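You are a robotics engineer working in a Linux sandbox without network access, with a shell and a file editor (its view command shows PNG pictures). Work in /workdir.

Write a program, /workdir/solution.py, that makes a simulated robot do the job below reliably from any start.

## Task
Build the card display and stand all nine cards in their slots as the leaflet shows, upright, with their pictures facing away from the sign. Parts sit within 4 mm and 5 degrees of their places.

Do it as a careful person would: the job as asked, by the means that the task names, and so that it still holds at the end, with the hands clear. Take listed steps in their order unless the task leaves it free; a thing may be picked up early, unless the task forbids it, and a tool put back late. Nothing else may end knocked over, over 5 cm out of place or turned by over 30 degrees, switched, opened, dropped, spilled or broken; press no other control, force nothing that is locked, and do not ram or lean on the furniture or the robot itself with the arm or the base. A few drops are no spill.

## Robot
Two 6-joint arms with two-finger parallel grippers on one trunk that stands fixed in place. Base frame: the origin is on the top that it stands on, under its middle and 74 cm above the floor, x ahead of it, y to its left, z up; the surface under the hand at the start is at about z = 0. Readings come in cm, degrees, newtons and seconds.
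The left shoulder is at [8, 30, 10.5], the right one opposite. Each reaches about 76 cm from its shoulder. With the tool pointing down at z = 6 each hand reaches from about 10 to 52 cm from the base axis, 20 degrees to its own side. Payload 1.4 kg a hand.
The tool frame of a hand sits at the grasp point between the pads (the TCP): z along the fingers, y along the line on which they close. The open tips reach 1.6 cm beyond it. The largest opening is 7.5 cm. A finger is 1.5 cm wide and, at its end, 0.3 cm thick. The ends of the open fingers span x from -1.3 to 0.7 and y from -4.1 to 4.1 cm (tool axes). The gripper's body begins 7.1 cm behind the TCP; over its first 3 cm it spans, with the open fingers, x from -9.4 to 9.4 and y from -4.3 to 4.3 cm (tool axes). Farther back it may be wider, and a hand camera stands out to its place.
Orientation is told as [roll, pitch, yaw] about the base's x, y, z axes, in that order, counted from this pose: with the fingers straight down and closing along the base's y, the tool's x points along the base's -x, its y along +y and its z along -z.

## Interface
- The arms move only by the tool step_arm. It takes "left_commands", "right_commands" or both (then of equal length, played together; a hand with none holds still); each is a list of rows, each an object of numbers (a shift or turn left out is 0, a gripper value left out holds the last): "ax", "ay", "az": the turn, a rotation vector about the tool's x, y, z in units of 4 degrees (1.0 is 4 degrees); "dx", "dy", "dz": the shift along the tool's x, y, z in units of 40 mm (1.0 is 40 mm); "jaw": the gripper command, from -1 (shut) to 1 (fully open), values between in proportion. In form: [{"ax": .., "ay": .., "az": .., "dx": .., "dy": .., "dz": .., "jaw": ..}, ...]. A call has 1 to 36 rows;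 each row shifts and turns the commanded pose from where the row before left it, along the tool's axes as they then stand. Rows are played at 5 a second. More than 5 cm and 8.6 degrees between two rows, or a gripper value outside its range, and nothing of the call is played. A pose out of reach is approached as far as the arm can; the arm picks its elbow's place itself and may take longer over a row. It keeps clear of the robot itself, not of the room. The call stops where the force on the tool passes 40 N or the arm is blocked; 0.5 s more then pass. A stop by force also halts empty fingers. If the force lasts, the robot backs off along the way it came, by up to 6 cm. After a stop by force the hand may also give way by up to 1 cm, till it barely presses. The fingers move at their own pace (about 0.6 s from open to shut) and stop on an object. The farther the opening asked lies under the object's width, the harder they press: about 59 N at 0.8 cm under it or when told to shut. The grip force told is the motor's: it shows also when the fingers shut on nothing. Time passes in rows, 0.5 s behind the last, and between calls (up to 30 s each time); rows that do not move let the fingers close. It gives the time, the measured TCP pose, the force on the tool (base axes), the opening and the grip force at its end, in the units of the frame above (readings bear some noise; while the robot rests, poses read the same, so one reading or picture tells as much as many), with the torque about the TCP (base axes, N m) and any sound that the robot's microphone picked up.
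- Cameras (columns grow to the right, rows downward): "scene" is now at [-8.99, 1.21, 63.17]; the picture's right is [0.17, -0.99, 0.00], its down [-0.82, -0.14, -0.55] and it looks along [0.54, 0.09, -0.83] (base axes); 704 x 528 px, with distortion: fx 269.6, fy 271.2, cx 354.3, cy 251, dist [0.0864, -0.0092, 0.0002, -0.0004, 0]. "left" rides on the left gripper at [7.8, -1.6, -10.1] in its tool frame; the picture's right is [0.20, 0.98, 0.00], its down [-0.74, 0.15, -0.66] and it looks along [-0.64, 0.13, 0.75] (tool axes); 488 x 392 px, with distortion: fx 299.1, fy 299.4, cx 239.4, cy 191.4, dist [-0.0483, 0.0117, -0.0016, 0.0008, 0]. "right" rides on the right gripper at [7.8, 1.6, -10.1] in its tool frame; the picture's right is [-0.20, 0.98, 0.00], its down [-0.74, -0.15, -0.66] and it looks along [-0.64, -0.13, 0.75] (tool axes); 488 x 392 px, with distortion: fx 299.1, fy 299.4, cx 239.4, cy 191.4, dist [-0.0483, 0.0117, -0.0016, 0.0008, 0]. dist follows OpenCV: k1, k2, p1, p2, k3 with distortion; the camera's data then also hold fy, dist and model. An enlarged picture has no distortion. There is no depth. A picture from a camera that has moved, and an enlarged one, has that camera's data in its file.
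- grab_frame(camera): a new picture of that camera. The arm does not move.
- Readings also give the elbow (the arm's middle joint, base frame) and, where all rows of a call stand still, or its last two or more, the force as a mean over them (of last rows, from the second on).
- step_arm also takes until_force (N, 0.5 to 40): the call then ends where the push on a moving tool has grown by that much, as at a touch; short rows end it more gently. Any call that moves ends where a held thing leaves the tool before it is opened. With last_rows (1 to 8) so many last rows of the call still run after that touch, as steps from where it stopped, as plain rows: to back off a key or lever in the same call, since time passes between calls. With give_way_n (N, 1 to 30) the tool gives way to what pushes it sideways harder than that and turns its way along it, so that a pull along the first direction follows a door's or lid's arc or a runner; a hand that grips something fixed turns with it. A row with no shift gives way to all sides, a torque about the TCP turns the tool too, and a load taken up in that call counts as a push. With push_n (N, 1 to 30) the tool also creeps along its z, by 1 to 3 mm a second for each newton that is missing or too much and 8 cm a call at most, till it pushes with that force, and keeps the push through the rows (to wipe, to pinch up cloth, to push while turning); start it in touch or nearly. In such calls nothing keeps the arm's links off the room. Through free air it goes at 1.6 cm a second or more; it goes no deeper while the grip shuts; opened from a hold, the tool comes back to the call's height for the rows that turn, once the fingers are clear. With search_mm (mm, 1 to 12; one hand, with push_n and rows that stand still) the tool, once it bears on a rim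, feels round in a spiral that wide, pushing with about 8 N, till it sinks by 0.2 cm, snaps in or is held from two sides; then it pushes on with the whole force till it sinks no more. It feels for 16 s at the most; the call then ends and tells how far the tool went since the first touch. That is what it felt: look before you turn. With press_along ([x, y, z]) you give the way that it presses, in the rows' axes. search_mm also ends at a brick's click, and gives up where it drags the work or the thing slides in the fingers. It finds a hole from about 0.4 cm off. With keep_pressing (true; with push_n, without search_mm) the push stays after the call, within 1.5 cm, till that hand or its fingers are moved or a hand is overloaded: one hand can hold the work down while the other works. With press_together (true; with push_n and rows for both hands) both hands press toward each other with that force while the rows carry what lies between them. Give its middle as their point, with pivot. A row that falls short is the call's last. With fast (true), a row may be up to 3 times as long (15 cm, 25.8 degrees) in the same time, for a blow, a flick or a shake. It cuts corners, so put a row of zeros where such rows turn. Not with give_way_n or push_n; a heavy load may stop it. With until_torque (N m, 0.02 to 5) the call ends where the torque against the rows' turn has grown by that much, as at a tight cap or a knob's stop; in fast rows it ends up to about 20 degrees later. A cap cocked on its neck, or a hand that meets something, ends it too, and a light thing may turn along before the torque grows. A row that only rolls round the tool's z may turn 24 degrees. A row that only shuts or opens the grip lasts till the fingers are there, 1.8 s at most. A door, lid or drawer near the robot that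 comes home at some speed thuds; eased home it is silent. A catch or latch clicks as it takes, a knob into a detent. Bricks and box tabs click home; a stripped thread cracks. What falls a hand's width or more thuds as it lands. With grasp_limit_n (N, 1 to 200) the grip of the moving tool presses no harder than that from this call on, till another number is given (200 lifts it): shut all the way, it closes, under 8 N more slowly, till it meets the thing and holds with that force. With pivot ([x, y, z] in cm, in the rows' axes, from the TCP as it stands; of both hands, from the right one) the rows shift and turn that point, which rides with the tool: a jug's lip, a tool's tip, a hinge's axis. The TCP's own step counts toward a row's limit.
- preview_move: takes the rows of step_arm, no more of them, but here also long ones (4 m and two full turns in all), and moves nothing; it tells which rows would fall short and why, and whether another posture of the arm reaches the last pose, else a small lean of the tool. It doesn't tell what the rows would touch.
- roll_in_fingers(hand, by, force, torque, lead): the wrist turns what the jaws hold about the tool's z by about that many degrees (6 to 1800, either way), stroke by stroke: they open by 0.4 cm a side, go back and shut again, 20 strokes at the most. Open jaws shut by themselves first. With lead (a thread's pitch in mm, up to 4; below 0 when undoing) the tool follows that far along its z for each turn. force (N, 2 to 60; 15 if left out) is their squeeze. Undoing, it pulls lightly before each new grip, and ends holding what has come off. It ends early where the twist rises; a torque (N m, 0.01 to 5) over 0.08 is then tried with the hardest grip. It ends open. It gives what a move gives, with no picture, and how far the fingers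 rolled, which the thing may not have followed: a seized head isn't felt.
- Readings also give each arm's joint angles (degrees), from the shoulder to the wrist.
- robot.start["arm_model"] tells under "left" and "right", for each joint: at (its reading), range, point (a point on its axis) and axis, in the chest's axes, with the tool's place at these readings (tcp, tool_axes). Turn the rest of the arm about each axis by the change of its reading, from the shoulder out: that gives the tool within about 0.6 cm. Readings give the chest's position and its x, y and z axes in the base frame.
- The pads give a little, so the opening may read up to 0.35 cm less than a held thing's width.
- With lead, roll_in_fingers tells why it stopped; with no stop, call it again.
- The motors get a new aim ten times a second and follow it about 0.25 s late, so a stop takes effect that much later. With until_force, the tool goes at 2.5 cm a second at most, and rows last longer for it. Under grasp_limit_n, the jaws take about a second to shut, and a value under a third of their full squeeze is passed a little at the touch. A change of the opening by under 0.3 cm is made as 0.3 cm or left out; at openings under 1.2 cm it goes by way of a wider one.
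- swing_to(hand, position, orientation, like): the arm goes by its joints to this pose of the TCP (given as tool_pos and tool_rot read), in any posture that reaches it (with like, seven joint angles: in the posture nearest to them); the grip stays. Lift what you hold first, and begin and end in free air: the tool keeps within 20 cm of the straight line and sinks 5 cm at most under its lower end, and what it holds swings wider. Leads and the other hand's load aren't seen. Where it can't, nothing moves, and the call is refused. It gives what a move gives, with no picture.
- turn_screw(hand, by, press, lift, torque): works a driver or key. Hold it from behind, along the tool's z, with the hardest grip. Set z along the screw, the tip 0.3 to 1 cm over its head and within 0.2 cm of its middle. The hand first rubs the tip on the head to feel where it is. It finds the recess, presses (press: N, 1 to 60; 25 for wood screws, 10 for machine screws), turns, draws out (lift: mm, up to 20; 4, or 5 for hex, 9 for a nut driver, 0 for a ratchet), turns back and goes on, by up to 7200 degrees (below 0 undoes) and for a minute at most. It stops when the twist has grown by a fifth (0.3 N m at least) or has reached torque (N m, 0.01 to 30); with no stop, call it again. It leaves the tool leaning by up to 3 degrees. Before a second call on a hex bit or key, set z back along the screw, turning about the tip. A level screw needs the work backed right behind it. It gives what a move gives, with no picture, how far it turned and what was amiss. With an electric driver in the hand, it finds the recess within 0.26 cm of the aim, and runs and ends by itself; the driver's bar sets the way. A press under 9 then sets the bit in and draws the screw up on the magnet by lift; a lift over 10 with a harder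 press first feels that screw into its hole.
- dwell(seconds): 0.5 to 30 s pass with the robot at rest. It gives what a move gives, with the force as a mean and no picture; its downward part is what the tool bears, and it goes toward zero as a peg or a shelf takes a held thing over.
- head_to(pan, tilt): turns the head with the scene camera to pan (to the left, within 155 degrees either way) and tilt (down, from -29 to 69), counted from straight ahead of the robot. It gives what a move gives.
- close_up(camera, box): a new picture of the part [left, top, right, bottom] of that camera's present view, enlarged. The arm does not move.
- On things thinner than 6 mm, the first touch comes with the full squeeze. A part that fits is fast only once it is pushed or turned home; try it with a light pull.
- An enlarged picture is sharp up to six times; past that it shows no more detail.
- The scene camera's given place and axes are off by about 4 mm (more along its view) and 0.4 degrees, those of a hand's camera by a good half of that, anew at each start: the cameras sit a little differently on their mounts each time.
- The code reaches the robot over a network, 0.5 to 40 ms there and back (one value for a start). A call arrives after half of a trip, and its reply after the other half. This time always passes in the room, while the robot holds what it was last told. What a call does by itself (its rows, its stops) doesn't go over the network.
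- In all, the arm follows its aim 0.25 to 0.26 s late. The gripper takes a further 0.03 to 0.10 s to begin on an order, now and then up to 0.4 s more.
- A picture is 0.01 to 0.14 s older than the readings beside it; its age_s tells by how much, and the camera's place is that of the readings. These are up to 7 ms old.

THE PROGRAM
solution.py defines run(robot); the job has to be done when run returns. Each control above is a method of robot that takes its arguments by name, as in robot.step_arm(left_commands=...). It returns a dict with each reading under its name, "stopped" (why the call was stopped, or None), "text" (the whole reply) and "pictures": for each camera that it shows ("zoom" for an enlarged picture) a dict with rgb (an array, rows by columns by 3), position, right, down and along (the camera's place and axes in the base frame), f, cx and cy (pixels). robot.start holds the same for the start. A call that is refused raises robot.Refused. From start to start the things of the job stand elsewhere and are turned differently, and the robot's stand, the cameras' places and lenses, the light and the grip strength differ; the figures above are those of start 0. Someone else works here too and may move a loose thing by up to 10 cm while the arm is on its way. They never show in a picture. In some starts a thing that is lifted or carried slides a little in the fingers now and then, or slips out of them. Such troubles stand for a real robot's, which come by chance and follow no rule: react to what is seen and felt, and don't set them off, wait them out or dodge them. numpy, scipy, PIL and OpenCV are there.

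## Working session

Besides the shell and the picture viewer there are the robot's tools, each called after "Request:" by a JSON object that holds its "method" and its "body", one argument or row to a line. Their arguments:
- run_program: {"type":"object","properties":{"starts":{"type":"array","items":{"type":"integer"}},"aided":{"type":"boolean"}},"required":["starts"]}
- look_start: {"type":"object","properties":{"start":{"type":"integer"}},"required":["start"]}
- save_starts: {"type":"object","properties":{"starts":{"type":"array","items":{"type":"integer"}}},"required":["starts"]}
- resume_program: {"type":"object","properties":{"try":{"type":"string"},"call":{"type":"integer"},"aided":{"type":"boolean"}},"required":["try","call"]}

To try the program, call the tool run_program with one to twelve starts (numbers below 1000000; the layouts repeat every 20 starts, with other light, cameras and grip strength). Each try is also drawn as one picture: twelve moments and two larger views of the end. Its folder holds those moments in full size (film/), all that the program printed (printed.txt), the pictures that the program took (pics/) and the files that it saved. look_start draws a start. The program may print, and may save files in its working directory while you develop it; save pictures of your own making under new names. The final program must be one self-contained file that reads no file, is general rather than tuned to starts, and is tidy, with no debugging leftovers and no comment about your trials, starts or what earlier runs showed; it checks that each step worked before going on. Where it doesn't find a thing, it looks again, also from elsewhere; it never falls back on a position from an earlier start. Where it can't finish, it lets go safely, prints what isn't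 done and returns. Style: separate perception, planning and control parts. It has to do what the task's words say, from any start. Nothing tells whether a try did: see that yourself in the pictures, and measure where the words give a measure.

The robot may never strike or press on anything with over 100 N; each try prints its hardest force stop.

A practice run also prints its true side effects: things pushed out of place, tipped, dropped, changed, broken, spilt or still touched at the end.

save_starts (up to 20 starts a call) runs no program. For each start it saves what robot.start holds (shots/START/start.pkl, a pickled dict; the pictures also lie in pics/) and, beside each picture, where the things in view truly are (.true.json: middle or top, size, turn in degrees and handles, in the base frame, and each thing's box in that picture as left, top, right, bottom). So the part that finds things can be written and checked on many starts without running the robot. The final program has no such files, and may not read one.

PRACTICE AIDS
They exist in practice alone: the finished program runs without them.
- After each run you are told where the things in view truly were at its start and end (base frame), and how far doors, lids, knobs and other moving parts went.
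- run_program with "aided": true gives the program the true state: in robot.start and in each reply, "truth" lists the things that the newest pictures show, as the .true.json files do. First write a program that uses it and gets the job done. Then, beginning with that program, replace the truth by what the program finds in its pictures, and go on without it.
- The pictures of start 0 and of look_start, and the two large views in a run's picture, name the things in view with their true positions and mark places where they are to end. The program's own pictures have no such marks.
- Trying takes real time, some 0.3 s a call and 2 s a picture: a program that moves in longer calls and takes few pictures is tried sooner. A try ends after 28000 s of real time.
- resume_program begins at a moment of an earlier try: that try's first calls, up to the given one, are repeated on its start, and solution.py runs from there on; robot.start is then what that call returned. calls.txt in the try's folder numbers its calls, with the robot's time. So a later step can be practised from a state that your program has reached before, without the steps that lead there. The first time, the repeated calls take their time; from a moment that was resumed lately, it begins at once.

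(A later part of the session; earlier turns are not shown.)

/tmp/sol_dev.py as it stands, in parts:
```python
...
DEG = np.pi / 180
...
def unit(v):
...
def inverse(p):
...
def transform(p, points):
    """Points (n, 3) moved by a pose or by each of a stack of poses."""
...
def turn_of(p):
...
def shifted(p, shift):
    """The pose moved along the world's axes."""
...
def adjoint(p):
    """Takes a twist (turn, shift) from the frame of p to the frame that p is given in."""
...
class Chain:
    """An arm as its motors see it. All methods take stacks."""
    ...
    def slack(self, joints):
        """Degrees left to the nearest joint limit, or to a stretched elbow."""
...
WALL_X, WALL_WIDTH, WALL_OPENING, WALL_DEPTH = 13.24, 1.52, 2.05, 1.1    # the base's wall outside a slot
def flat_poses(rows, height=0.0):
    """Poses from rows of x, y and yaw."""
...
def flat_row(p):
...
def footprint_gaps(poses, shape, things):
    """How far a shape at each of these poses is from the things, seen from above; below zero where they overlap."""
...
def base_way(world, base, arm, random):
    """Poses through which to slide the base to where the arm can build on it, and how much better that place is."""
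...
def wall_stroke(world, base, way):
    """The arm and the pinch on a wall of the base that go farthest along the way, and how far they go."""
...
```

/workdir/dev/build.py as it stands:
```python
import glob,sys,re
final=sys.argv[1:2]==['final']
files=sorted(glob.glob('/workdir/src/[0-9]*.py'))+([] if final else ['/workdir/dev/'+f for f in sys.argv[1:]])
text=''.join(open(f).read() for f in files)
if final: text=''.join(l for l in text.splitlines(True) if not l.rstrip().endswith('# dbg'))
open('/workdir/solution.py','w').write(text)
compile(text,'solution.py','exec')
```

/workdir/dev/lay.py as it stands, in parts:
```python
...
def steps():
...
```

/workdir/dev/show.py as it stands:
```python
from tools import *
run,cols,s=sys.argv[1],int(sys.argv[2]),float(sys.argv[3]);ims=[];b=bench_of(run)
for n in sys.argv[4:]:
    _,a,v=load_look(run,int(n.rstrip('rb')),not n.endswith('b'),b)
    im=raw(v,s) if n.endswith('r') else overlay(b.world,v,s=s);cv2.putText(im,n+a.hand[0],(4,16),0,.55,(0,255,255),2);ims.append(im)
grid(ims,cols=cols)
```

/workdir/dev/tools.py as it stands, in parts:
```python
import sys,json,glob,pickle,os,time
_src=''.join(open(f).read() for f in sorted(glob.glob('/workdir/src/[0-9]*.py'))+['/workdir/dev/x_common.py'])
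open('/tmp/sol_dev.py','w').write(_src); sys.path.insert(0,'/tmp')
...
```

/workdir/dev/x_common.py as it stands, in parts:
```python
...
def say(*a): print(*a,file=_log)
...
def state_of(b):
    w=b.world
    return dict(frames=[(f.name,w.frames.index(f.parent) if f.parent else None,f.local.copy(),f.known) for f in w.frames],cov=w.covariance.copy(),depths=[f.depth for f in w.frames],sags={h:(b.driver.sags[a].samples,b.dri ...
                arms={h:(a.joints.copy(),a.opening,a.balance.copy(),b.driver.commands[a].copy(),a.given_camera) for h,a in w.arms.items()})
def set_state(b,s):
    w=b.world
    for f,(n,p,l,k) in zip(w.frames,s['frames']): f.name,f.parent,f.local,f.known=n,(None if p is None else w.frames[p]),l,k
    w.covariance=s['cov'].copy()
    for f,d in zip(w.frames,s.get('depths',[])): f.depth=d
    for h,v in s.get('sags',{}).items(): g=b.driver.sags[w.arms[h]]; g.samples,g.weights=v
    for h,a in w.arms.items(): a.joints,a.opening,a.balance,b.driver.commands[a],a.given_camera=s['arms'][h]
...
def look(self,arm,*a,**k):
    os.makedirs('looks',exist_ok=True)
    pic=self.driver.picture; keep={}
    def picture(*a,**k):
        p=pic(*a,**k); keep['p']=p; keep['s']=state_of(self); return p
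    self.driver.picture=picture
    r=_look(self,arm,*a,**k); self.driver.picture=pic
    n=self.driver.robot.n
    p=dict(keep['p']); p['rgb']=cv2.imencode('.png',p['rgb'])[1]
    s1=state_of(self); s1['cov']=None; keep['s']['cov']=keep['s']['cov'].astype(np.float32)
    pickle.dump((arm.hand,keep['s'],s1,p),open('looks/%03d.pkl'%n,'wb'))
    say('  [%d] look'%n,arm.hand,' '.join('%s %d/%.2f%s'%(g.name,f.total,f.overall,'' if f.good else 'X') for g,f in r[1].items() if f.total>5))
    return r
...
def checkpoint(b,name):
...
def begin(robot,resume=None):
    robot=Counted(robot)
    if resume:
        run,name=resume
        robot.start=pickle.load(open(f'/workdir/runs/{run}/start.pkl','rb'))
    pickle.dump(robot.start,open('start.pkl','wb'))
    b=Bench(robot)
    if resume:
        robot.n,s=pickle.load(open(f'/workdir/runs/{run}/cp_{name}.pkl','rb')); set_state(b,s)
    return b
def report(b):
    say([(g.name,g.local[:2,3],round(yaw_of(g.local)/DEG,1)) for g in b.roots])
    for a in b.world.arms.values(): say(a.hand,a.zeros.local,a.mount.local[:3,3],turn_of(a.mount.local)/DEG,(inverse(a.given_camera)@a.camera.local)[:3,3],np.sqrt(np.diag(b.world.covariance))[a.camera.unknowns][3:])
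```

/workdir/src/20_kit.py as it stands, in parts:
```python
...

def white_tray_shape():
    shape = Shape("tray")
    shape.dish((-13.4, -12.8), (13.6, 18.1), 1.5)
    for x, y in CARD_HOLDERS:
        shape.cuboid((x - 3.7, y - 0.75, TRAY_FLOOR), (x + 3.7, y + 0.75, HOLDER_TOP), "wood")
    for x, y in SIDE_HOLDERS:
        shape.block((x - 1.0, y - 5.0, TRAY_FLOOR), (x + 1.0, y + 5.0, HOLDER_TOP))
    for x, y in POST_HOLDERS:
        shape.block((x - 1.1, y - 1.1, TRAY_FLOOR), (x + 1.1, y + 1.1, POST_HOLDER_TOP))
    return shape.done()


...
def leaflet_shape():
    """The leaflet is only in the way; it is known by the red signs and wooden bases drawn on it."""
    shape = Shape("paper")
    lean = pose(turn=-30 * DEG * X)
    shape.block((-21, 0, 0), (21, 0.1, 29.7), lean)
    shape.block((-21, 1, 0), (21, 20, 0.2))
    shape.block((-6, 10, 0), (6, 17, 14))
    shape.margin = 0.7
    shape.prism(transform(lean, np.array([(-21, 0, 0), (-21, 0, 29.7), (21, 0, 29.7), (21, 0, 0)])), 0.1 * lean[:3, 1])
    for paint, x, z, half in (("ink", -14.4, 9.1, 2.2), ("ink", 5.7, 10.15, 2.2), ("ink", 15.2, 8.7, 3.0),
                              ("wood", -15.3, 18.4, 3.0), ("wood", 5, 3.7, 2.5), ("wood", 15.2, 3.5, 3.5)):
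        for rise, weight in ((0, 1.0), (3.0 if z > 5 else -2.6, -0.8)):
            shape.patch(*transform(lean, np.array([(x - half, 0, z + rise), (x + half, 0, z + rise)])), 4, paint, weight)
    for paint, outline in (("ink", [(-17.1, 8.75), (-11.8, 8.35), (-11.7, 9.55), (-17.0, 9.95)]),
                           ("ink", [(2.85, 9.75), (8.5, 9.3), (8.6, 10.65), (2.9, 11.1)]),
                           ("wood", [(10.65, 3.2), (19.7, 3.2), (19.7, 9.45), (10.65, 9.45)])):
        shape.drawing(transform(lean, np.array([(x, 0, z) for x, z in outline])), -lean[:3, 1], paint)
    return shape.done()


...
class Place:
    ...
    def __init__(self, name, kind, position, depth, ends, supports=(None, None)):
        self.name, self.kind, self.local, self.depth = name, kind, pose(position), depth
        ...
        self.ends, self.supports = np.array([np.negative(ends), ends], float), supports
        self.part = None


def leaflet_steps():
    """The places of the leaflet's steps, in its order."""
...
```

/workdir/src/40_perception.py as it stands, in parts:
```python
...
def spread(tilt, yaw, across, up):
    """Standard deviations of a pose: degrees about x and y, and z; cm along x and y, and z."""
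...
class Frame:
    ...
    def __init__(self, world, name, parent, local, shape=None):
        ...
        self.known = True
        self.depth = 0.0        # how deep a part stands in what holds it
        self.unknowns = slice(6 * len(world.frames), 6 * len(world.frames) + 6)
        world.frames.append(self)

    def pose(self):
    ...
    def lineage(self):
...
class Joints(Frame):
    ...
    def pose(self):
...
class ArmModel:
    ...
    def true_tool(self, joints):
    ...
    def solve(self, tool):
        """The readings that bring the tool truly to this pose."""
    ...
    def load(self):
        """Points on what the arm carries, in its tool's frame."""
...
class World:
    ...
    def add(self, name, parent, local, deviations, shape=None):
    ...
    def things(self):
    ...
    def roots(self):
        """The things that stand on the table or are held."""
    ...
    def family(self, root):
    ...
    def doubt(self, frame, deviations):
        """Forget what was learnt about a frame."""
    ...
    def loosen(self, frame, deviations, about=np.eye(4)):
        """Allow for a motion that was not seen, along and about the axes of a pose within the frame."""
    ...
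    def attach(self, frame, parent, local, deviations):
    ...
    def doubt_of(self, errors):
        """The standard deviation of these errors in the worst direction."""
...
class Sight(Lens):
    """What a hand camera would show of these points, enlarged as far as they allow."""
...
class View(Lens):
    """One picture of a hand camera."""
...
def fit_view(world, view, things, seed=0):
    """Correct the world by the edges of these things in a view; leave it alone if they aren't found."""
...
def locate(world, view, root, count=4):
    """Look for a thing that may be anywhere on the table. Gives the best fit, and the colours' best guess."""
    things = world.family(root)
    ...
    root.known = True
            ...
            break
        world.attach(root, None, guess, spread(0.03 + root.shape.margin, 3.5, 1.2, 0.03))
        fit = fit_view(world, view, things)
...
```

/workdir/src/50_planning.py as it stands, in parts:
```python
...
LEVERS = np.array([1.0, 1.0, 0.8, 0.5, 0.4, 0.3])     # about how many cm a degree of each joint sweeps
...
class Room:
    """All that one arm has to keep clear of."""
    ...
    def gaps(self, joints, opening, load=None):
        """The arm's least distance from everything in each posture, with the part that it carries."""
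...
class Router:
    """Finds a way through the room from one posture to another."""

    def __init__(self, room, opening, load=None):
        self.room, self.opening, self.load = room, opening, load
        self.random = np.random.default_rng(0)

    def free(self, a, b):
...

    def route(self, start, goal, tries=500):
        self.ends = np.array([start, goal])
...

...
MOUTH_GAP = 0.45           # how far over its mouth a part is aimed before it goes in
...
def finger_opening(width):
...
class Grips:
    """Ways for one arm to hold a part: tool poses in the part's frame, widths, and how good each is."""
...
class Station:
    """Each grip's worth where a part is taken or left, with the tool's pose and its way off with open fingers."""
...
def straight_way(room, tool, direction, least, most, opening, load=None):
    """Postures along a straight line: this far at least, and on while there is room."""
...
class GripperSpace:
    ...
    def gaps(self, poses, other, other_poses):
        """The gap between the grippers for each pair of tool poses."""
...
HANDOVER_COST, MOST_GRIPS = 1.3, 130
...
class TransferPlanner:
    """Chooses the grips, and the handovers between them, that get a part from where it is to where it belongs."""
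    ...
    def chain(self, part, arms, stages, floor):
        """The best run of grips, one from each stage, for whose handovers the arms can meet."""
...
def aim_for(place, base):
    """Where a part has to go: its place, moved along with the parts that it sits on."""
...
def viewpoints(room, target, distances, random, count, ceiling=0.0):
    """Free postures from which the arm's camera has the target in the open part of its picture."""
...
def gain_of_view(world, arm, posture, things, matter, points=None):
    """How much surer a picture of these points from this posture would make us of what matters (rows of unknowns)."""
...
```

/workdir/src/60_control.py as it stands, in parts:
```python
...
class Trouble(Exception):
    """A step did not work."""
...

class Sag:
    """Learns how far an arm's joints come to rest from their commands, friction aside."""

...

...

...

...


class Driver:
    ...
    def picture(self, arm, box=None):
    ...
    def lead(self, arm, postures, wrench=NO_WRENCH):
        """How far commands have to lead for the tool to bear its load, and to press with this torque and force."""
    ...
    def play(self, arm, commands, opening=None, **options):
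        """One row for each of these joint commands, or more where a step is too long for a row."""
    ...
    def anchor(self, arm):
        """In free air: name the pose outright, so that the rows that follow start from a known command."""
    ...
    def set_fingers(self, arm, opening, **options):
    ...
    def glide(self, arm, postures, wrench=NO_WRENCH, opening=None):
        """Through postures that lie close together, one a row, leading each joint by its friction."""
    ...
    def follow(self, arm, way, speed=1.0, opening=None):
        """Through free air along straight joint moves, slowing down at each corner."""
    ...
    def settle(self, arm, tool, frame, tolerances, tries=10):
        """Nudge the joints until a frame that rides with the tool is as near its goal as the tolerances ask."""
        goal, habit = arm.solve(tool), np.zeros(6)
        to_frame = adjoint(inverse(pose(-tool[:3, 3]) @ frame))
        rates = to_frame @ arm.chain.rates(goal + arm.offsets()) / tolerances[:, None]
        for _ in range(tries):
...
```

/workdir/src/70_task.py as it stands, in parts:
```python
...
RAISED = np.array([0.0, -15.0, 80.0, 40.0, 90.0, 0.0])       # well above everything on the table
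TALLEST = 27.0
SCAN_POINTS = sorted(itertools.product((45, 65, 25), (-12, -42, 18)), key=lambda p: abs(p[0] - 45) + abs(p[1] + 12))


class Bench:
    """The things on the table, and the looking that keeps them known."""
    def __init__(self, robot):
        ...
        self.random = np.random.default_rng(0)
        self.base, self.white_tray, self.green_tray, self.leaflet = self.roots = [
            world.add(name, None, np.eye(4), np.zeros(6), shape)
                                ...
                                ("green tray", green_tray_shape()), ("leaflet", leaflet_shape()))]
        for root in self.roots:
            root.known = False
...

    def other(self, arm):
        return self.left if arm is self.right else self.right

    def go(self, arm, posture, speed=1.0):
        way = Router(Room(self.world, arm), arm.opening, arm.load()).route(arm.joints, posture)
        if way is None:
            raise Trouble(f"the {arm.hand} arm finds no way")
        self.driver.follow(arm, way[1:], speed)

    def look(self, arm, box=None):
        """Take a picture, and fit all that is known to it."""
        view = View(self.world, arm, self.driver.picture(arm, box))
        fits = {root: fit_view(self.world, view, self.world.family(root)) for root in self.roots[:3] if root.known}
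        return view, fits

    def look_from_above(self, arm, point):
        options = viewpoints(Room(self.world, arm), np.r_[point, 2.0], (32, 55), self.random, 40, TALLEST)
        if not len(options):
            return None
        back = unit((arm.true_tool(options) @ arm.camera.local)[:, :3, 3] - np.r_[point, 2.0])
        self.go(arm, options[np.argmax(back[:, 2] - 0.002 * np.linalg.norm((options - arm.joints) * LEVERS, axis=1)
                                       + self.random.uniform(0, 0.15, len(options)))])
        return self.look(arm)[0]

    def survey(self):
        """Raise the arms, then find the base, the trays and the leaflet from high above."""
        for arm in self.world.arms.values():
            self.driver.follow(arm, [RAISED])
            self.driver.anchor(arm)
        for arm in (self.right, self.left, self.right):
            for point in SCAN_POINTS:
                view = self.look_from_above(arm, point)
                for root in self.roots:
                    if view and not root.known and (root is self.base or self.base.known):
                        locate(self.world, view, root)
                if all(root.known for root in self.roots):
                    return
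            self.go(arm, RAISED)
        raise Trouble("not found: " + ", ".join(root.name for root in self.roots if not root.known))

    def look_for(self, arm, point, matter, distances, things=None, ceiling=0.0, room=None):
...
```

```bash
cd /workdir; python3 - <<'E'
p='/workdir/src/70_task.py'; s=open(p).read()
a=s.index('    def other(self, arm):')
head=s[:a].rstrip('\n')+'''
        self.matches = {}       # for each thing, the share of its edges that was found when it was last in view

'''
head=head.replace('self.base, self.white_tray, self.green_tray, self.leaflet = self.roots = [','self.base, self.white_tray, self.green_tray, self.leaflet = self.fixtures = [').replace('for root in self.roots:','for root in self.fixtures:')
body='''    def other(self, arm):
        return self.left if arm is self.right else self.right

    def go(self, arm, posture, opening=None):
        """Take the arm to a posture, round everything; the other arm makes way if it has to."""
        self.make_way(arm, posture[None], opening)
        for crowded in (True, False):
            router = Router(Room(self.world, arm), max(arm.opening, opening or 0), arm.load(), self.random)
            way = router.route(arm.joints, posture, 150 if crowded else 700)
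            if way is not None:
                return self.driver.follow(arm, way[1:], 0.7 if arm.held() else 1.0, opening)
            if crowded and not self.other(arm).held():
                self.park(self.other(arm))
        raise Trouble(f"the {arm.hand} arm finds no way")

    def make_way(self, arm, postures, opening=None):
        alone, together = (Room(self.world, arm, other_arm=both).gaps(postures, opening or arm.opening, arm.load())
                           for both in (False, True))
        if np.any(together < np.minimum(alone, 1.5) - 0.01) and not self.other(arm).held():
            self.park(self.other(arm))

    def park(self, arm):
        posture = RAISED + np.eye(6)[0] * (30 if arm is self.left else -30)
        if np.abs(arm.joints - posture).max() > 3:
            way = Router(Room(self.world, arm), arm.opening, arm.load(), self.random).route(arm.joints, posture, 700)
            if way is None:
                raise Trouble(f"the {arm.hand} arm finds no way out")
            self.driver.follow(arm, way[1:])
            self.driver.anchor(arm)

    def look(self, arm, box=None):
        """Take a picture, and fit all that is known to it."""
        view = View(self.world, arm, self.driver.picture(arm, box))
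        fits = {root: fit_view(self.world, view, self.world.family(root))
                for root in self.world.roots() if root is not self.leaflet}
        for fit in fits.values():
            self.matches.update({thing: share * fit.good for thing, share in fit.share.items() if fit.amount[thing] >= 12})
        return view, fits

    def look_from_above(self, arm, point):
        options = viewpoints(Room(self.world, arm), np.r_[point, 2.0], (32, 55), self.random, 40, TALLEST)
        if not len(options):
            return None
        back = unit((arm.true_tool(options) @ arm.camera.local)[:, :3, 3] - np.r_[point, 2.0])
        self.go(arm, options[np.argmax(back[:, 2] - 0.002 * np.linalg.norm((options - arm.joints) * LEVERS, axis=1)
                                       + self.random.uniform(0, 0.15, len(options)))])
        return self.look(arm)[0]

    def survey(self):
        """Raise the arms, then find the base, the trays and the leaflet from high above."""
        for arm in self.world.arms.values():
            self.driver.follow(arm, [RAISED])
            self.driver.anchor(arm)
        for arm in (self.right, self.left, self.right):
            for point in SCAN_POINTS:
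                view = self.look_from_above(arm, point)
                for root in self.fixtures:
                    if view and not root.known and (root is self.base or self.base.known):
                        locate(self.world, view, root)
                if all(root.known for root in self.fixtures):
                    return
            self.park(arm)
        raise Trouble("not found: " + ", ".join(root.name for root in self.fixtures if not root.known))

    def look_for(self, arm, point, matter, distances, things=None, ceiling=0.0):
        """Go where a picture tells most about what matters, and take it."""
        options = viewpoints(Room(self.world, arm), point, distances, self.random, 14, ceiling)
        gains = [gain_of_view(self.world, arm, option, things or self.world.things(), matter)
                 - 0.002 * np.linalg.norm((option - arm.joints) * LEVERS) for option in options]
        if gains:
            self.go(arm, options[np.argmax(gains)])
            self.look(arm)

    def calibrate(self, arm, things):
        """Learn the errors of the arm's readings from pictures of these things out of many postures."""
        every = np.eye(len(self.world.covariance))
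        matter = np.vstack([every[arm.zeros.unknowns] / 0.05,
                            every[arm.mount.unknowns] / spread(0.03, 0.03, 0.03, 0.03)[:, None],
                            every[arm.camera.unknowns] / spread(0.03, 0.03, 0.02, 0.02)[:, None]])
        for count, thing in enumerate(things):
            self.look_for(arm, thing.pose()[:3, 3], matter, (18, 50), ceiling=(TALLEST, 22, 14, 8)[min(count, 3)])

    def measure(self, matter, things, details, observers, most=4):
        """Take pictures until the errors that matter (a function that gives their rows) are each known to within one.

        The details are sets of points that are worth enlarging. Only the observers may move for a better view.
        """
        used = set()
        for _ in range(most):
            rows = matter()
            say('    doubt %.2f'%self.world.doubt_of(rows))  # dbg
            if self.world.doubt_of(rows) < 1:
                return True
            stands = [(arm, arm.joints, 0.0) for arm in self.world.arms.values()]
            for arm in observers:
                stands += [(arm, posture, 0.25 + 0.002 * np.linalg.norm((posture - arm.joints) * LEVERS)) for posture in
                           viewpoints(Room(self.world, arm), np.vstack(details).mean(0), (16, 42), self.random, 8)]
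            options = [(gain_of_view(self.world, arm, posture, things, rows, points) - cost, arm, posture, number)
                       for arm, posture, cost in stands for number, points in enumerate(details)
                       if (arm, number) not in used or cost]
            gain, arm, posture, number = max(options, key=lambda option: option[0], default=(0, None, None, 0))
            if gain < 0.08:
                break
            if posture is not arm.joints:
                self.go(arm, posture)
                used = {each for each in used if each[0] is not arm}
            used.add((arm, number))
            self.look(arm, Sight(arm, details[number]).box)
        return self.world.doubt_of(matter()) < 1

    def free_arms(self, point):
        """The arms that hold nothing, the nearer first."""
        return sorted((arm for arm in self.world.arms.values() if not arm.held()),
                      key=lambda arm: np.linalg.norm(arm.chain.foot - point))

    def confirm(self, thing):
        """Make sure by a new picture that a thing is where it is thought to be, or else find it."""
        self.matches.pop(thing, None)
        middle = transform(thing.pose(), thing.shape.skin).mean(0)
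        for arm in self.free_arms(middle)[:1] * 2:
            rows = np.eye(len(self.world.covariance))[thing.unknowns] / spread(0.2, 0.2, 0.03, 0.03)[:, None]
            self.look_for(arm, middle, rows, (22, 50), [thing], 8.0)
            if self.matches.get(thing, 0) > SEEN:
                return
        self.find(thing)

    def find(self, thing):
        """Search for a thing that is not where it was, and for what it stood on."""
        last = thing.pose()[:3, 3]
        for point in [last[:2], last[:2]] + SCAN_POINTS:
            for arm in self.free_arms(np.r_[point, 0]):
                view = self.look_from_above(arm, point)
                for each in thing.lineage()[::-1] if view else []:
                    if self.matches.get(each, 0) < SEEN:
                        fit, _ = locate(self.world, view, each)
                        self.matches.update(fit.share if fit else {})
                if self.matches.get(thing, 0) > SEEN:
                    return
        raise Trouble(f"the {thing.name} is not to be found")
'''
head=head.replace('TALLEST = 27.0\n','TALLEST = 27.0\nSEEN = 0.5                # this share of its edges shows that a thing is there\n')
open(p,'w').write(head+body)
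p='/workdir/src/50_planning.py'; s=open(p).read()
s=s.replace('''    def __init__(self, room, opening, load=None):
        self.room, self.opening, self.load = room, opening, load
        self.random = np.random.default_rng(0)
''','''    def __init__(self, room, opening, load, random):
        self.room, self.opening, self.load, self.random = room, opening, load, random
''').replace('def route(self, start, goal, tries=500)','def route(self, start, goal, tries)')
open(p,'w').write(s)
E
cat > src/75_hands.py <<'E'


IN_HAND = np.array([0.4 * DEG, 2.5 * DEG, 0.4 * DEG, 0.25, 0.04, 0.25])      # doubts about a held part, in the tool's axes
SLIDING = np.array([0, 3.5 * DEG, 0, 0.4, 0, 0.4])                           # how it may slide between the pads
GRIP_LEEWAY = np.array([1.5 * DEG, 2 * DEG, 1.5 * DEG, 0.25, 0.15, 0.25])
WALL_LEEWAY = np.array([2 * DEG, 2 * DEG, 1.5 * DEG, 0.4, 0.08, 0.2])
PUSH_DOWN = np.r_[0, 0, 0, -Z]


def around(point, size):
    return point + size * np.array(list(itertools.product((-1, 1), repeat=3)))


def held_grip(arm, width):
    return Grips(inverse(arm.held().local)[None], np.array([width]), np.zeros(1))


class Hands:
    """Taking, handing over and putting in; each is checked, and raises Trouble if it did not work."""

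    def __init__(self, bench):
        self.bench, self.world, self.driver = bench, bench.world, bench.driver

    def line_to(self, arm, tool, step=0.5):
        """Postures on the straight line from where the tool is to this pose."""
        goal = arm.solve(tool)
        start = arm.true_tool(arm.joints)
        shares = np.linspace(0, 1, 2 + int(np.linalg.norm(tool[:3, 3] - start[:3, 3]) / step))[1:, None]
        postures = arm.solve(pose(start[:3, 3] + shares * (tool - start)[:3, 3], shares * turn_of(tool @ inverse(start)))
                             @ shifted(start, -start[:3, 3]))
        if not arm.chain.slack(postures).min() > 0:
            raise Trouble(f"the {arm.hand} arm cannot reach")
        return np.vstack([postures, goal])

    def approach(self, arm, thing, grip, way_out, opening, leeway, pause=0.0):
        """Bring the open fingers round a thing: look from a little way off, then go in straight."""
        bench, planned = self.bench, thing.pose() @ grip
        way = straight_way(Room(self.world, arm, other_arm=False), planned, way_out, 4, 9, opening)
        bench.make_way(arm, way, opening)
        bench.go(arm, way[-1], opening)
        bench.matches.pop(thing, None)
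        bench.look(arm)
        if bench.matches.get(thing, 1) < SEEN and thing.parent is not bench.other(arm).tool:
            raise Astray(thing)
        observers = [each for each in [bench.other(arm)] if not each.held()]
        bench.measure(lambda: self.world.errors(thing, arm.tool, planned, 0.6 * leeway), self.world.family(thing),
                      [around(planned[:3, 3], 5)], observers, 2)
        tool = thing.pose() @ grip
        say('  approach',arm.hand,thing.name,'way',len(way),'moved',(inverse(planned)@tool)[:3,3],'match',bench.matches.get(thing))  # dbg
        if np.linalg.norm((tool - planned)[:3, 3]) > 2.0:
            raise Trouble(f"the {thing.name} has moved")
        self.driver.glide(arm, self.line_to(arm, shifted(tool, (len(way) - 1) * 0.45 * way_out), 1.0))
        self.driver.glide(arm, self.line_to(arm, shifted(tool, pause * way_out), 0.6))
        if np.linalg.norm(arm.tool.pose()[:3, 3] - tool[:3, 3] - pause * way_out) > 1.0:
            self.withdraw(arm, way_out)
            raise Trouble(f"something is in the way at the {thing.name}")
        self.driver.settle(arm, shifted(tool, pause * way_out), shifted(tool, pause * way_out), leeway, 6)
        return tool

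    def withdraw(self, arm, way_out, least=4.0, most=8.0):
        room = Room(self.world, arm)
        way = straight_way(room, arm.true_tool(arm.joints), way_out, least, most, arm.opening, arm.load())
        self.driver.glide(arm, way)

    def close(self, arm, width):
        self.driver.set_fingers(arm, 0.0)
        say('  closed',arm.opening,'of',width)  # dbg
        return width - 0.45 < arm.opening < width + 0.25

    def relax(self, arm):
        """Stop pressing, so that nothing springs when the fingers open."""
        self.driver.play(arm, [arm.joints + self.driver.lead(arm, arm.joints)] * 2)

    def grasp(self, part, leg, tool, way_out):
        """Close the fingers on a part. The pads bring it into their plane; within that it stays as it was."""
        arm = leg.arm
        tool = self.approach(arm, part, inverse(part.pose()) @ tool, way_out, finger_opening(leg.width), GRIP_LEEWAY)
        off = inverse(arm.tool.pose()) @ tool
        if not self.close(arm, leg.width):
            self.driver.set_fingers(arm, finger_opening(leg.width))
            self.withdraw(arm, way_out)
            raise Astray(part)
        self.world.attach(part, arm.tool, pose(off[:3, 3] * (1, 0, 1), turn_of(off) * Y) @ inverse(leg.grip), np.zeros(6))
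        self.world.loosen(part, IN_HAND, inverse(part.local))
        part.width = leg.width

    def inspect(self, arm):
        """See how the held part sits in the fingers."""
        part, bench = arm.held(), self.bench
        for looseness in (1.0, 2.5):
            self.world.loosen(part, looseness * SLIDING, inverse(part.local))
            bench.matches.pop(part, None)
            before = part.local  # dbg
            bench.look(arm)
            say('  in hand',part.name,bench.matches.get(part),(part.local@inverse(before))[:3,3],turn_of(part.local@inverse(before))/DEG)  # dbg
            if bench.matches.get(part, 1) > SEEN:
                return
        raise Astray(part)

    def take(self, part, leg):
        arm, depth = leg.arm, part.depth
        station = Station(Room(self.world, arm, [part], other_arm=False), part.shape, part.pose(), depth,
                          Grips(leg.grip[None], np.array([leg.width]), np.zeros(1)))
        self.grasp(part, leg, station.tools[0], station.exits[0])
        self.withdraw(arm, Z, depth + MOUTH_GAP, depth + 5)
        self.inspect(arm)

    def hand_over(self, giver, leg):
        part, taker, bench = giver.held(), leg.arm, self.bench
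        width = part.width
        bench.go(giver, giver.solve(leg.meeting @ inverse(part.local)))
        self.inspect(giver)
        tool = part.pose() @ leg.grip
        self.grasp(part, leg, tool, -tool[:3, 2])
        self.driver.set_fingers(giver, finger_opening(width))
        self.withdraw(giver, -giver.tool.pose()[:3, 2], 5.0, 9.0)
        self.inspect(taker)
        bench.park(giver)

    def put_in(self, arm, place):
        """Line the held part up over its place, lower it in, press it home and let go."""
        part, bench = arm.held(), self.bench
        station = Station(Room(self.world, arm, other_arm=False), part.shape, aim_for(place, bench.base), place.depth,
                          held_grip(arm, part.width))
        if not np.isfinite(station.merits[0]):
            raise Trouble(f"the {place.name} cannot be reached with this grip")
        turn = inverse(aim_for(place, bench.base)) @ station.tools[0] @ part.local
        part.local = part.local @ inverse(turn)
        self.world.doubt(part, np.zeros(6))
        self.world.loosen(part, IN_HAND, inverse(part.local))
        over = place.depth + MOUTH_GAP
        way = straight_way(Room(self.world, arm, other_arm=False), self.tool_over(arm, place, over), Z, 0, 3,
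                           part.width, arm.load())
        bench.make_way(arm, way)
        bench.go(arm, way[-1])
        bench.matches.pop(bench.base, None)
        self.inspect(arm)
        if bench.matches.get(bench.base, 1) < SEEN:
            raise Astray(bench.base)
        for attempt in range(8):
            self.driver.glide(arm, self.line_to(arm, self.tool_over(arm, place, over), 0.4))
            if attempt:
                self.inspect(arm)
            self.line_up(arm, place, over, attempt)
            if self.enter(arm, place):
                break
        else:
            self.withdraw(arm, Z, 1.0, 4.0)
            raise Trouble(f"the {place.name} does not go in")
        self.press_home(arm, place)
        self.relax(arm)
        place.part, part.depth = part, place.depth
        self.world.attach(part, bench.base, inverse(bench.base.pose()) @ aim_for(place, bench.base), spread(1.0, 0.4, 0.06, 0.25))
        self.driver.set_fingers(arm, finger_opening(part.width))
        self.withdraw(arm, station.exits[0])

    def tool_over(self, arm, place, height, aside=(0, 0)):
        return aim_for(place, self.bench.base) @ pose((*aside, height)) @ inverse(arm.held().local)

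    def heights(self, part, place):
        """How far each end of a part is above its seat."""
        return transform(inverse(aim_for(place, self.bench.base)) @ part.pose(), place.ends)[:, 2]

    def line_up(self, arm, place, height, attempt):
        part, bench = arm.held(), self.bench
        mouth = aim_for(place, bench.base) @ pose(place.depth * Z)
        supports = [support.part if support else bench.base for support in place.supports]

        def errors():
            return np.vstack([self.world.errors(part, bench.base, mouth, place.tolerances)[:3]]
                             + [self.world.errors(part, support, mouth @ pose(end), place.tolerances)[3:] / np.sqrt(2)
                                for end, support in zip(place.ends, supports)]) / 0.3

        ends = transform(mouth, place.ends)
        details = [np.vstack([around(end, 2.5) for end in ends] + [around(mouth[:3, 3] + 5 * Z, 2.5)])]
        details += [around(end, 3.0) for end in ends if np.linalg.norm(place.ends[0]) > 5]
        bench.measure(errors, [part] + self.world.family(bench.base), details, [bench.other(arm)])
        aside = place.tolerances[3:5] * 0.9 * min(attempt // 2, 1.5) * np.array([np.cos(2.4 * attempt), np.sin(2.4 * attempt)])
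        settled = self.driver.settle(arm, self.tool_over(arm, place, height, aside), mouth, 0.45 * place.tolerances)
        say('  lined up',place.name,attempt,settled,*off_of(self,part,place),'doubt %.2f'%self.world.doubt_of(errors()))  # dbg

    def lower(self, arm, way, force):
        """Straight down by this much, and then press with this force."""
        tools = shifted(arm.true_tool(arm.joints), np.outer(np.linspace(0, way, 2 + int(way / 0.2))[1:], -Z))
        postures = arm.solve(tools)
        self.driver.glide(arm, np.vstack([postures, postures[-1:]]), force * PUSH_DOWN)

    def enter(self, arm, place):
        part = arm.held()
        self.lower(arm, max(self.heights(part, place).mean() - place.depth + 0.5, 0.1), 0.0)
        for force in (0, 4, 8):
            if force:
                self.lower(arm, 0.1, force)
            say('   enter',force,*off_of(self,part,place),self.heights(part,place)-place.depth)  # dbg
            if self.heights(part, place).max() < place.depth - place.grab:
                return True
        self.relax(arm)
        return False

    def press_home(self, arm, place):
        part = arm.held()
        for force in (2, 7, 12, 18):
            self.lower(arm, max(self.heights(part, place).mean(), 0.05) if force == 2 else 0.1, force)
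            say('   home',force,*off_of(self,part,place),self.heights(part,place))  # dbg
            if force > 2 and self.heights(part, place).max() < 0.2:
                return

    def slide_base(self, arm, grip, way):
        """Pinch a wall of the base and drag it along the way, pressing as hard as its friction asks."""
        base, driver = self.bench.base, self.driver
        tool = self.approach(arm, base, grip, Z, WALL_OPENING, WALL_LEEWAY, WALL_DEPTH + 0.4)
        self.lower(arm, WALL_DEPTH + 0.4, 0.0)
        say('  wall',(inverse(tool)@arm.tool.pose())[:3,3])  # dbg
        if (arm.tool.pose() - tool)[2, 3] < 0.4 and self.close(arm, WALL_WIDTH):
            grip = inverse(base.pose()) @ arm.tool.pose()
            self.bench.make_way(arm, arm.solve(way @ grip), WALL_OPENING)
            for goal in np.concatenate([way, way[-1:], way[-1:]]) @ grip:
                wrench = driver.wrench(arm) * (0, 0, 1, 1, 1, 0)
                wrench /= max(1.0, abs(wrench[2]) / 1.8, np.linalg.norm(wrench[3:]) / 20)
                driver.glide(arm, [arm.solve(goal)], wrench - 3.0 * PUSH_DOWN)
                base.local = flat_poses(flat_row(arm.tool.pose() @ inverse(grip)))
                say('   drag',flat_row(base.local)/[1,1,DEG],flat_row(goal@inverse(grip))/[1,1,DEG],wrench[2:5],'z %.2f'%(arm.tool.pose()-goal)[2,3],arm.opening)  # dbg
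                if np.linalg.norm((arm.tool.pose() - goal)[:3, 3]) > 6 or arm.opening < WALL_WIDTH / 2:
                    break
            self.relax(arm)
            self.relax(arm)
            self.world.doubt(base, spread(0.03, 3.0, 0.7, 0.03))
            for tray in self.bench.fixtures[1:3]:
                if footprint_gaps(way, base.shape, [tray]).min() < 2.0:
                    self.world.loosen(tray, spread(0, 1.5, 0.5, 0))
        driver.set_fingers(arm, WALL_OPENING)
        self.withdraw(arm, Z)
E
cat > src/80_job.py <<'E'


class Job:
    """The leaflet's steps."""

    def __init__(self, bench):
        self.bench, self.world, self.hands = bench, bench.world, Hands(bench)
        self.planner = TransferPlanner(bench.world, bench.random)
        self.steps = leaflet_steps()
        self.places = [place for step in self.steps for place in step]

    def get_to_know(self):
        bench = self.bench
        base, white, green, _ = bench.fixtures
        bench.survey()
        bench.calibrate(bench.right, (base, green, base, white, base, green, base, base))
        bench.park(bench.right)
        bench.calibrate(bench.left, (base, base, white, base, green, white, base, base))
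        bench.park(bench.left)

    def set_base(self):
        """Slide the base to where the right arm reaches all of its places."""
        bench = self.bench
        for _ in range(10):
            way, gain = base_way(self.world, bench.base, bench.right, bench.random)
            say('base at',flat_row(way[0])/[1,1,DEG],'to',flat_row(way[-1])/[1,1,DEG],gain)  # dbg
            if gain < 1.2:
                return
            self.hands.slide_base(*wall_stroke(self.world, bench.base, way))
            for thing in bench.fixtures[:3]:
                if self.world.doubt_of(np.eye(len(self.world.covariance))[thing.unknowns][3:]) > 0.2:
                    bench.confirm(thing)

    def spare_parts(self, place):
        used = [other.part for other in self.places]
        return [thing for thing in self.world.frames if thing.name == place.kind and thing not in used]

    def plan(self, place):
        """The part to use for a place, and the legs of its way there."""
        bench, aim = self.bench, aim_for(place, self.bench.base)
        held = [arm.held() for arm in self.world.arms.values() if arm.held()]
        parts = sorted(self.spare_parts(place), key=lambda part: np.linalg.norm(part.pose()[:3, 3] - bench.right.chain.foot))
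        for margin in LEAFLET_MARGINS:
            bench.leaflet.shape.margin = margin
            options = [(*self.planner.plan(part, aim, place.depth, part.width if held else None), part)
                       for part in held or parts[:1 if place.kind == "shelf" else 2]]
            merit, legs, part = max(options, key=lambda option: option[0])
            say('plan',place.name,margin,'%.2f'%merit,[(l.arm.hand,l.grip[:3,3]) for l in legs or []])  # dbg
            if legs and merit + HANDOVER_COST * (len(legs) - 1) > -3.0:
                break
        return part, legs

    def fill(self, place):
        part, legs = self.plan(place)
        if not legs:
            raise Trouble(f"there is no way to bring the {place.name}")
        if not legs[0].arm.held():
            self.hands.take(part, legs[0])
        for giver, taker in zip(legs, legs[1:]):
            self.hands.hand_over(giver.arm, taker)
        self.hands.put_in(legs[-1].arm, place)
        self.bench.look(legs[-1].arm)
        say('placed',place.name,self.bench.matches.get(part),*off_of(self.hands,part,place))  # dbg
E
python3 - <<'E'
p='/workdir/src/20_kit.py'; s=open(p).read()
s=s.replace('''    shape.margin = 0.7
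''','''    shape.margin = LEAFLET_MARGINS[0]
''').replace('''

def white_tray_shape():''','''LEAFLET_MARGINS = (0.7, 0.0, -0.8)      # the last gives up only the room that the arms' models allow in excess


def white_tray_shape():''')
s=s.replace('''        self.part = None
''','''        self.part = None
        self.grab = {"shelf": 0.9, "sign": 0.9}.get(kind, 0.4)      # a part that has sunk this far has found its way
''')
open(p,'w').write(s)
p='/workdir/src/40_perception.py'; s=open(p).read()
s=s.replace('''        self.depth = 0.0        # how deep a part stands in what holds it
''','''        self.depth = 0.0        # how deep a part stands in what holds it
        self.width = 0.0        # how thick it is where it was last gripped
''').replace('spread(0.03 + root.shape.margin, 3.5','spread(0.7 if root.name == "leaflet" else 0.03, 3.5')
open(p,'w').write(s)
p='/workdir/src/60_control.py'; s=open(p).read()
s=s.replace('''class Sag:''','''class Astray(Trouble):
    """A thing is not where it was thought to be."""

    def __init__(self, thing):
        super().__init__(f"the {thing.name} is not where it should be")
        self.thing = thing


class Sag:''')
s=s.replace('''        to_frame = adjoint(inverse(pose(-tool[:3, 3]) @ frame))
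''','''        to_frame = adjoint(inverse(shifted(frame, -tool[:3, 3])))
''')
open(p,'w').write(s)
p='/workdir/dev/x_common.py'; s=open(p).read()
s=s.replace("b.roots]","b.fixtures]")
s=s.replace("depths=[f.depth for f in w.frames],","depths=[f.depth for f in w.frames],widths=[f.width for f in w.frames],places=[w.frames.index(p.part) if p.part else None for p in b.job.places] if hasattr(b,'job') else [],")
s=s.replace("    for h,v in s.get('sags'","    for f,d in zip(w.frames,s.get('widths',[])): f.width=d\n    if hasattr(b,'job'):\n        for p,k in zip(b.job.places,s.get('places',[])): p.part=None if k is None else w.frames[k]\n    for h,v in s.get('sags'")
s=s.replace("    b=Bench(robot)\n","    b=Bench(robot); b.job=Job(b)\n")
s=s.replace("""    say('  [%d] look'%n,arm.hand,""","""    say('  [%d] look'%n,arm.hand,'z%.1f'%(r[0].focal[0]/arm.lens.focal[0]),""")
s+='''def off_of(h,part,place):
    o=inverse(aim_for(place,h.bench.base))@part.pose(); return o[:3,3],np.round(turn_of(o)/DEG,1)
def which(robot,pattern):
    """(run, checkpoint) whose saved readings match robot.start."""
    import glob
    q=np.r_[robot.start['right_tool_pos'],robot.start['left_tool_pos']]; best=(1e9,None)
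    for f in glob.glob('/workdir/runs/%s/cp_*.pkl'%pattern):
        run=f.split('/')[-2]; st=pickle.load(open(f'/workdir/runs/{run}/start.pkl','rb')); s=pickle.load(open(f,'rb'))[1]
        e=np.abs(q-np.concatenate([Chain(st,h).tool(s['arms'][h][0])[:3,3] for h in ('right','left')])).max()
        best=min(best,(e,(run,os.path.basename(f)[3:-4])))
    say('resume',best); return best[1]
'''
open(p,'w').write(s)
E
cat > dev/x_a.py <<'E'


def run(robot):
    b=begin(robot,which(robot,'022*')); j=b.job
    j.set_base(); checkpoint(b,'base'); report(b)
    for k,place in enumerate(j.steps[0][::-1]):
        j.fill(place); checkpoint(b,'side%d'%k)
    say('cpu',time.process_time())
E
cd dev; python3 build.py x_common.py x_a.py; grep -n "class\|def " x_leaf.py; ls; cat ../runs/024_start7/calls.txt | tail -5
```

```text
3:def run(robot):
build.py
dims.py
fr.py
kin.py
lay.py
r7.pkl
rect.py
sheet.py
show.py
t1.py
t10.py
t11.py
t12.py
t13.py
t14.py
t15.py
t16.py
t2.py
t3.py
t4.py
t5.py
t6.py
t7.py
t8.py
t9.py
tools.py
vis0.py
x_a.py
x_common.py
x_leaf.py
x_meas.py
x_meas2.py
x_push.py
x_servo.py
x_servo2.py
x_servo3.py
x_survey.py
71 185.1 s step_arm
72 186.0 s step_arm
73 186.0 s grab_frame
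74 188.3 s step_arm
75 188.3 s grab_frame
```

Request:
{"method": "resume_program", "body": {
  "try": "022_start2",
  "call": 50
}}

```text
start 2: the program crashed; ended at 254 s after 51 calls; force stops 0; side effects: none; picture: runs/025_start2/film.png
truly, at the start (base frame, cm): display base middle [42.0, -10.4, 2.5], turned 139.0 degrees; stepped side middle [22.6, 22.3, 6.2], turned 135.0 degrees; sign post middle [10.3, 9.4, 10.5], turned 135.0 degrees; stepped side middle [19.7, 25.1, 6.2], turned 135.0 degrees; sign post middle [10.5, 15.6, 10.5], turned 135.0 degrees; display sign middle [61.3, -21.2, 2.8], turned -140.0 degrees; card shelf middle [73.7, -35.9, 1.3], turned -140.0 degrees; red tree card middle [24.7, 15.1, 5.0], turned 135.0 degrees; blue star card middle [29.1, 7.0, 5.0], turned 135.0 degrees; yellow bauble card middle [17.1, 7.5, 5.0], turned 135.0 degrees; card shelf middle [69.4, -30.8, 1.3], turned -140.0 degrees; green heart card middle [36.7, 14.6, 5.0], turned 135.0 degrees; pink snowman card middle [28.6, 18.9, 5.0], turned 135.0 degrees; purple wreath card middle [32.9, 10.8, 5.0], turned 135.0 degrees; card shelf middle [65.2, -25.8, 1.3], turned -140.0 degrees; orange gift card middle [25.2, 3.2, 5.0], turned 135.0 degrees
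truly, at the end (base frame, cm): display base middle [36.8, -11.7, 2.5], turned 124.0 degrees; stepped side middle [22.3, 22.6, 6.2], turned 132.0 degrees; sign post middle [9.2, 10.4, 10.5], turned 131.0 degrees; stepped side middle [19.6, 25.5, 6.2], turned 132.0 degrees; sign post middle [9.9, 16.6, 10.5], turned 131.0 degrees; display sign middle [61.3, -21.2, 2.8], turned -140.0 degrees; card shelf middle [73.7, -35.9, 1.3], turned -140.0 degrees; red tree card middle [24.0, 15.3, 5.0], turned 132.0 degrees; blue star card middle [27.8, 6.9, 5.0], turned 132.0 degrees; yellow bauble card middle [16.0, 8.1, 5.0], turned 132.0 degrees; card shelf middle [69.4, -30.8, 1.3], turned -140.0 degrees; green heart card middle [35.9, 14.1, 5.0], turned 132.0 degrees; pink snowman card middle [28.1, 18.9, 5.0], turned 132.0 degrees; purple wreath card middle [31.8, 10.5, 5.0], turned 132.0 degrees; card shelf middle [65.2, -25.8, 1.3], turned -140.0 degrees; orange gift card middle [23.9, 3.4, 5.0], turned 132.0 degrees
Traceback (most recent call last):
  File "solution.py", line 2332, in run
    j.set_base(); checkpoint(b,'base'); report(b)
    ~~~~~~~~~~^^
  File "solution.py", line 2219, in set_base
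    bench.confirm(thing)
    ~~~~~~~~~~~~~^^^^^^^
  File "solution.py", line 1941, in confirm
    self.find(thing)
    ~~~~~~~~~^^^^^^^
  File "solution.py", line 1955, in find
    raise Trouble(f"the {thing.name} is not to be found")
<run_path>.Trouble: the green tray is not to be found
```

```bash
cd /workdir; cat $(ls -d runs/* | tail -1)/log.txt
```

```text
resume (np.float64(0.00999999999999801), ('022_start2', 'cal'))
base at [ 41.91  -9.65 139.47] to [ 40.91 -16.3   51.71] 140.31070001293628
  [52] look right z1.0 base 84/1.00 green tray 446/0.90
    doubt 0.66
  approach right base way 20 moved [-0.  0.  0.] match 1.0
  wall [-0.14 -0.09 -0.19]
  closed 1.5 of 1.52
   drag [ 41.6   -9.61 139.37] [ 41.91  -9.65 139.47] [-0.03 -3.18 -0.33] z 0.15 1.5
   drag [ 40.78  -9.91 136.04] [ 42.26  -9.47 136.88] [-0.06 -6.27 -1.28] z 0.14 1.5
   drag [ 40.21  -9.96 133.69] [ 42.58  -9.29 134.17] [-0.07 -8.1  -2.04] z 0.20 1.5
   drag [ 36.06 -11.   125.8 ] [ 42.86  -9.13 131.34] [ -0.22 -17.84  -4.39] z 0.30 1.55
  [68] look right z1.0 base 254/0.87 white tray 200/0.73
  [70] look left z1.0 base 65/0.93 white tray 812/0.81 green tray 11/0.66X
  [72] look right z1.0 base 92/0.84 green tray 454/0.91
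  [74] look right z1.0 base 63/0.93 green tray 525/0.93
  [76] look right z1.0 base 106/0.75 green tray 492/0.85
  [78] look right z1.0 base 122/0.91 green tray 485/0.88
  [80] look right z1.0 base 155/0.95 white tray 15/0.87
  [82] look left z1.0 base 131/0.96 white tray 183/0.69 green tray 139/0.96
  [84] look right z1.0 base 60/1.00 green tray 236/0.90
  [86] look left z1.0 base 199/0.93 white tray 292/0.69 green tray 300/0.87
  [88] look right z1.0 base 13/0.77 green tray 449/0.86
  [90] look left z1.0 base 107/0.79 white tray 510/0.81
  [93] look right z1.0 base 77/0.98 white tray 546/0.64
  [95] look right z1.0 green tray 252/0.93
  [97] look left z1.0 
  [99] look right z1.0 base 54/0.96 white tray 45/0.75
  [101] look right z1.0 base 71/0.90 white tray 466/0.67
```

```bash
cd /workdir/dev; python3 show.py 025 2 1.5 52 70 93 101; grep "look" ../runs/022_start2/log.txt | grep white
```

```text
  [14] look right base 191/0.88 white tray 40/0.83 green tray 264/0.93
  [18] look right base 227/0.76 white tray 96/0.67 green tray 214/0.88
  [20] look right white tray 676/0.83
  [26] look right base 231/0.84 white tray 22/0.97 green tray 116/0.79
  [29] look right base 188/0.91 white tray 67/0.88 green tray 23/0.96
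  [32] look left base 208/0.92 white tray 328/0.71 green tray 359/0.94
  [34] look left base 225/0.91 white tray 353/0.87 green tray 350/0.98
  [37] look left white tray 907/0.85
  [39] look left base 220/0.85 white tray 348/0.85 green tray 82/0.90
  [41] look left base 83/0.79 white tray 676/0.79
  [43] look left base 65/0.82 white tray 599/0.76 green tray 56/0.76
  [46] look left base 249/0.85 white tray 309/0.87 green tray 231/0.99
```

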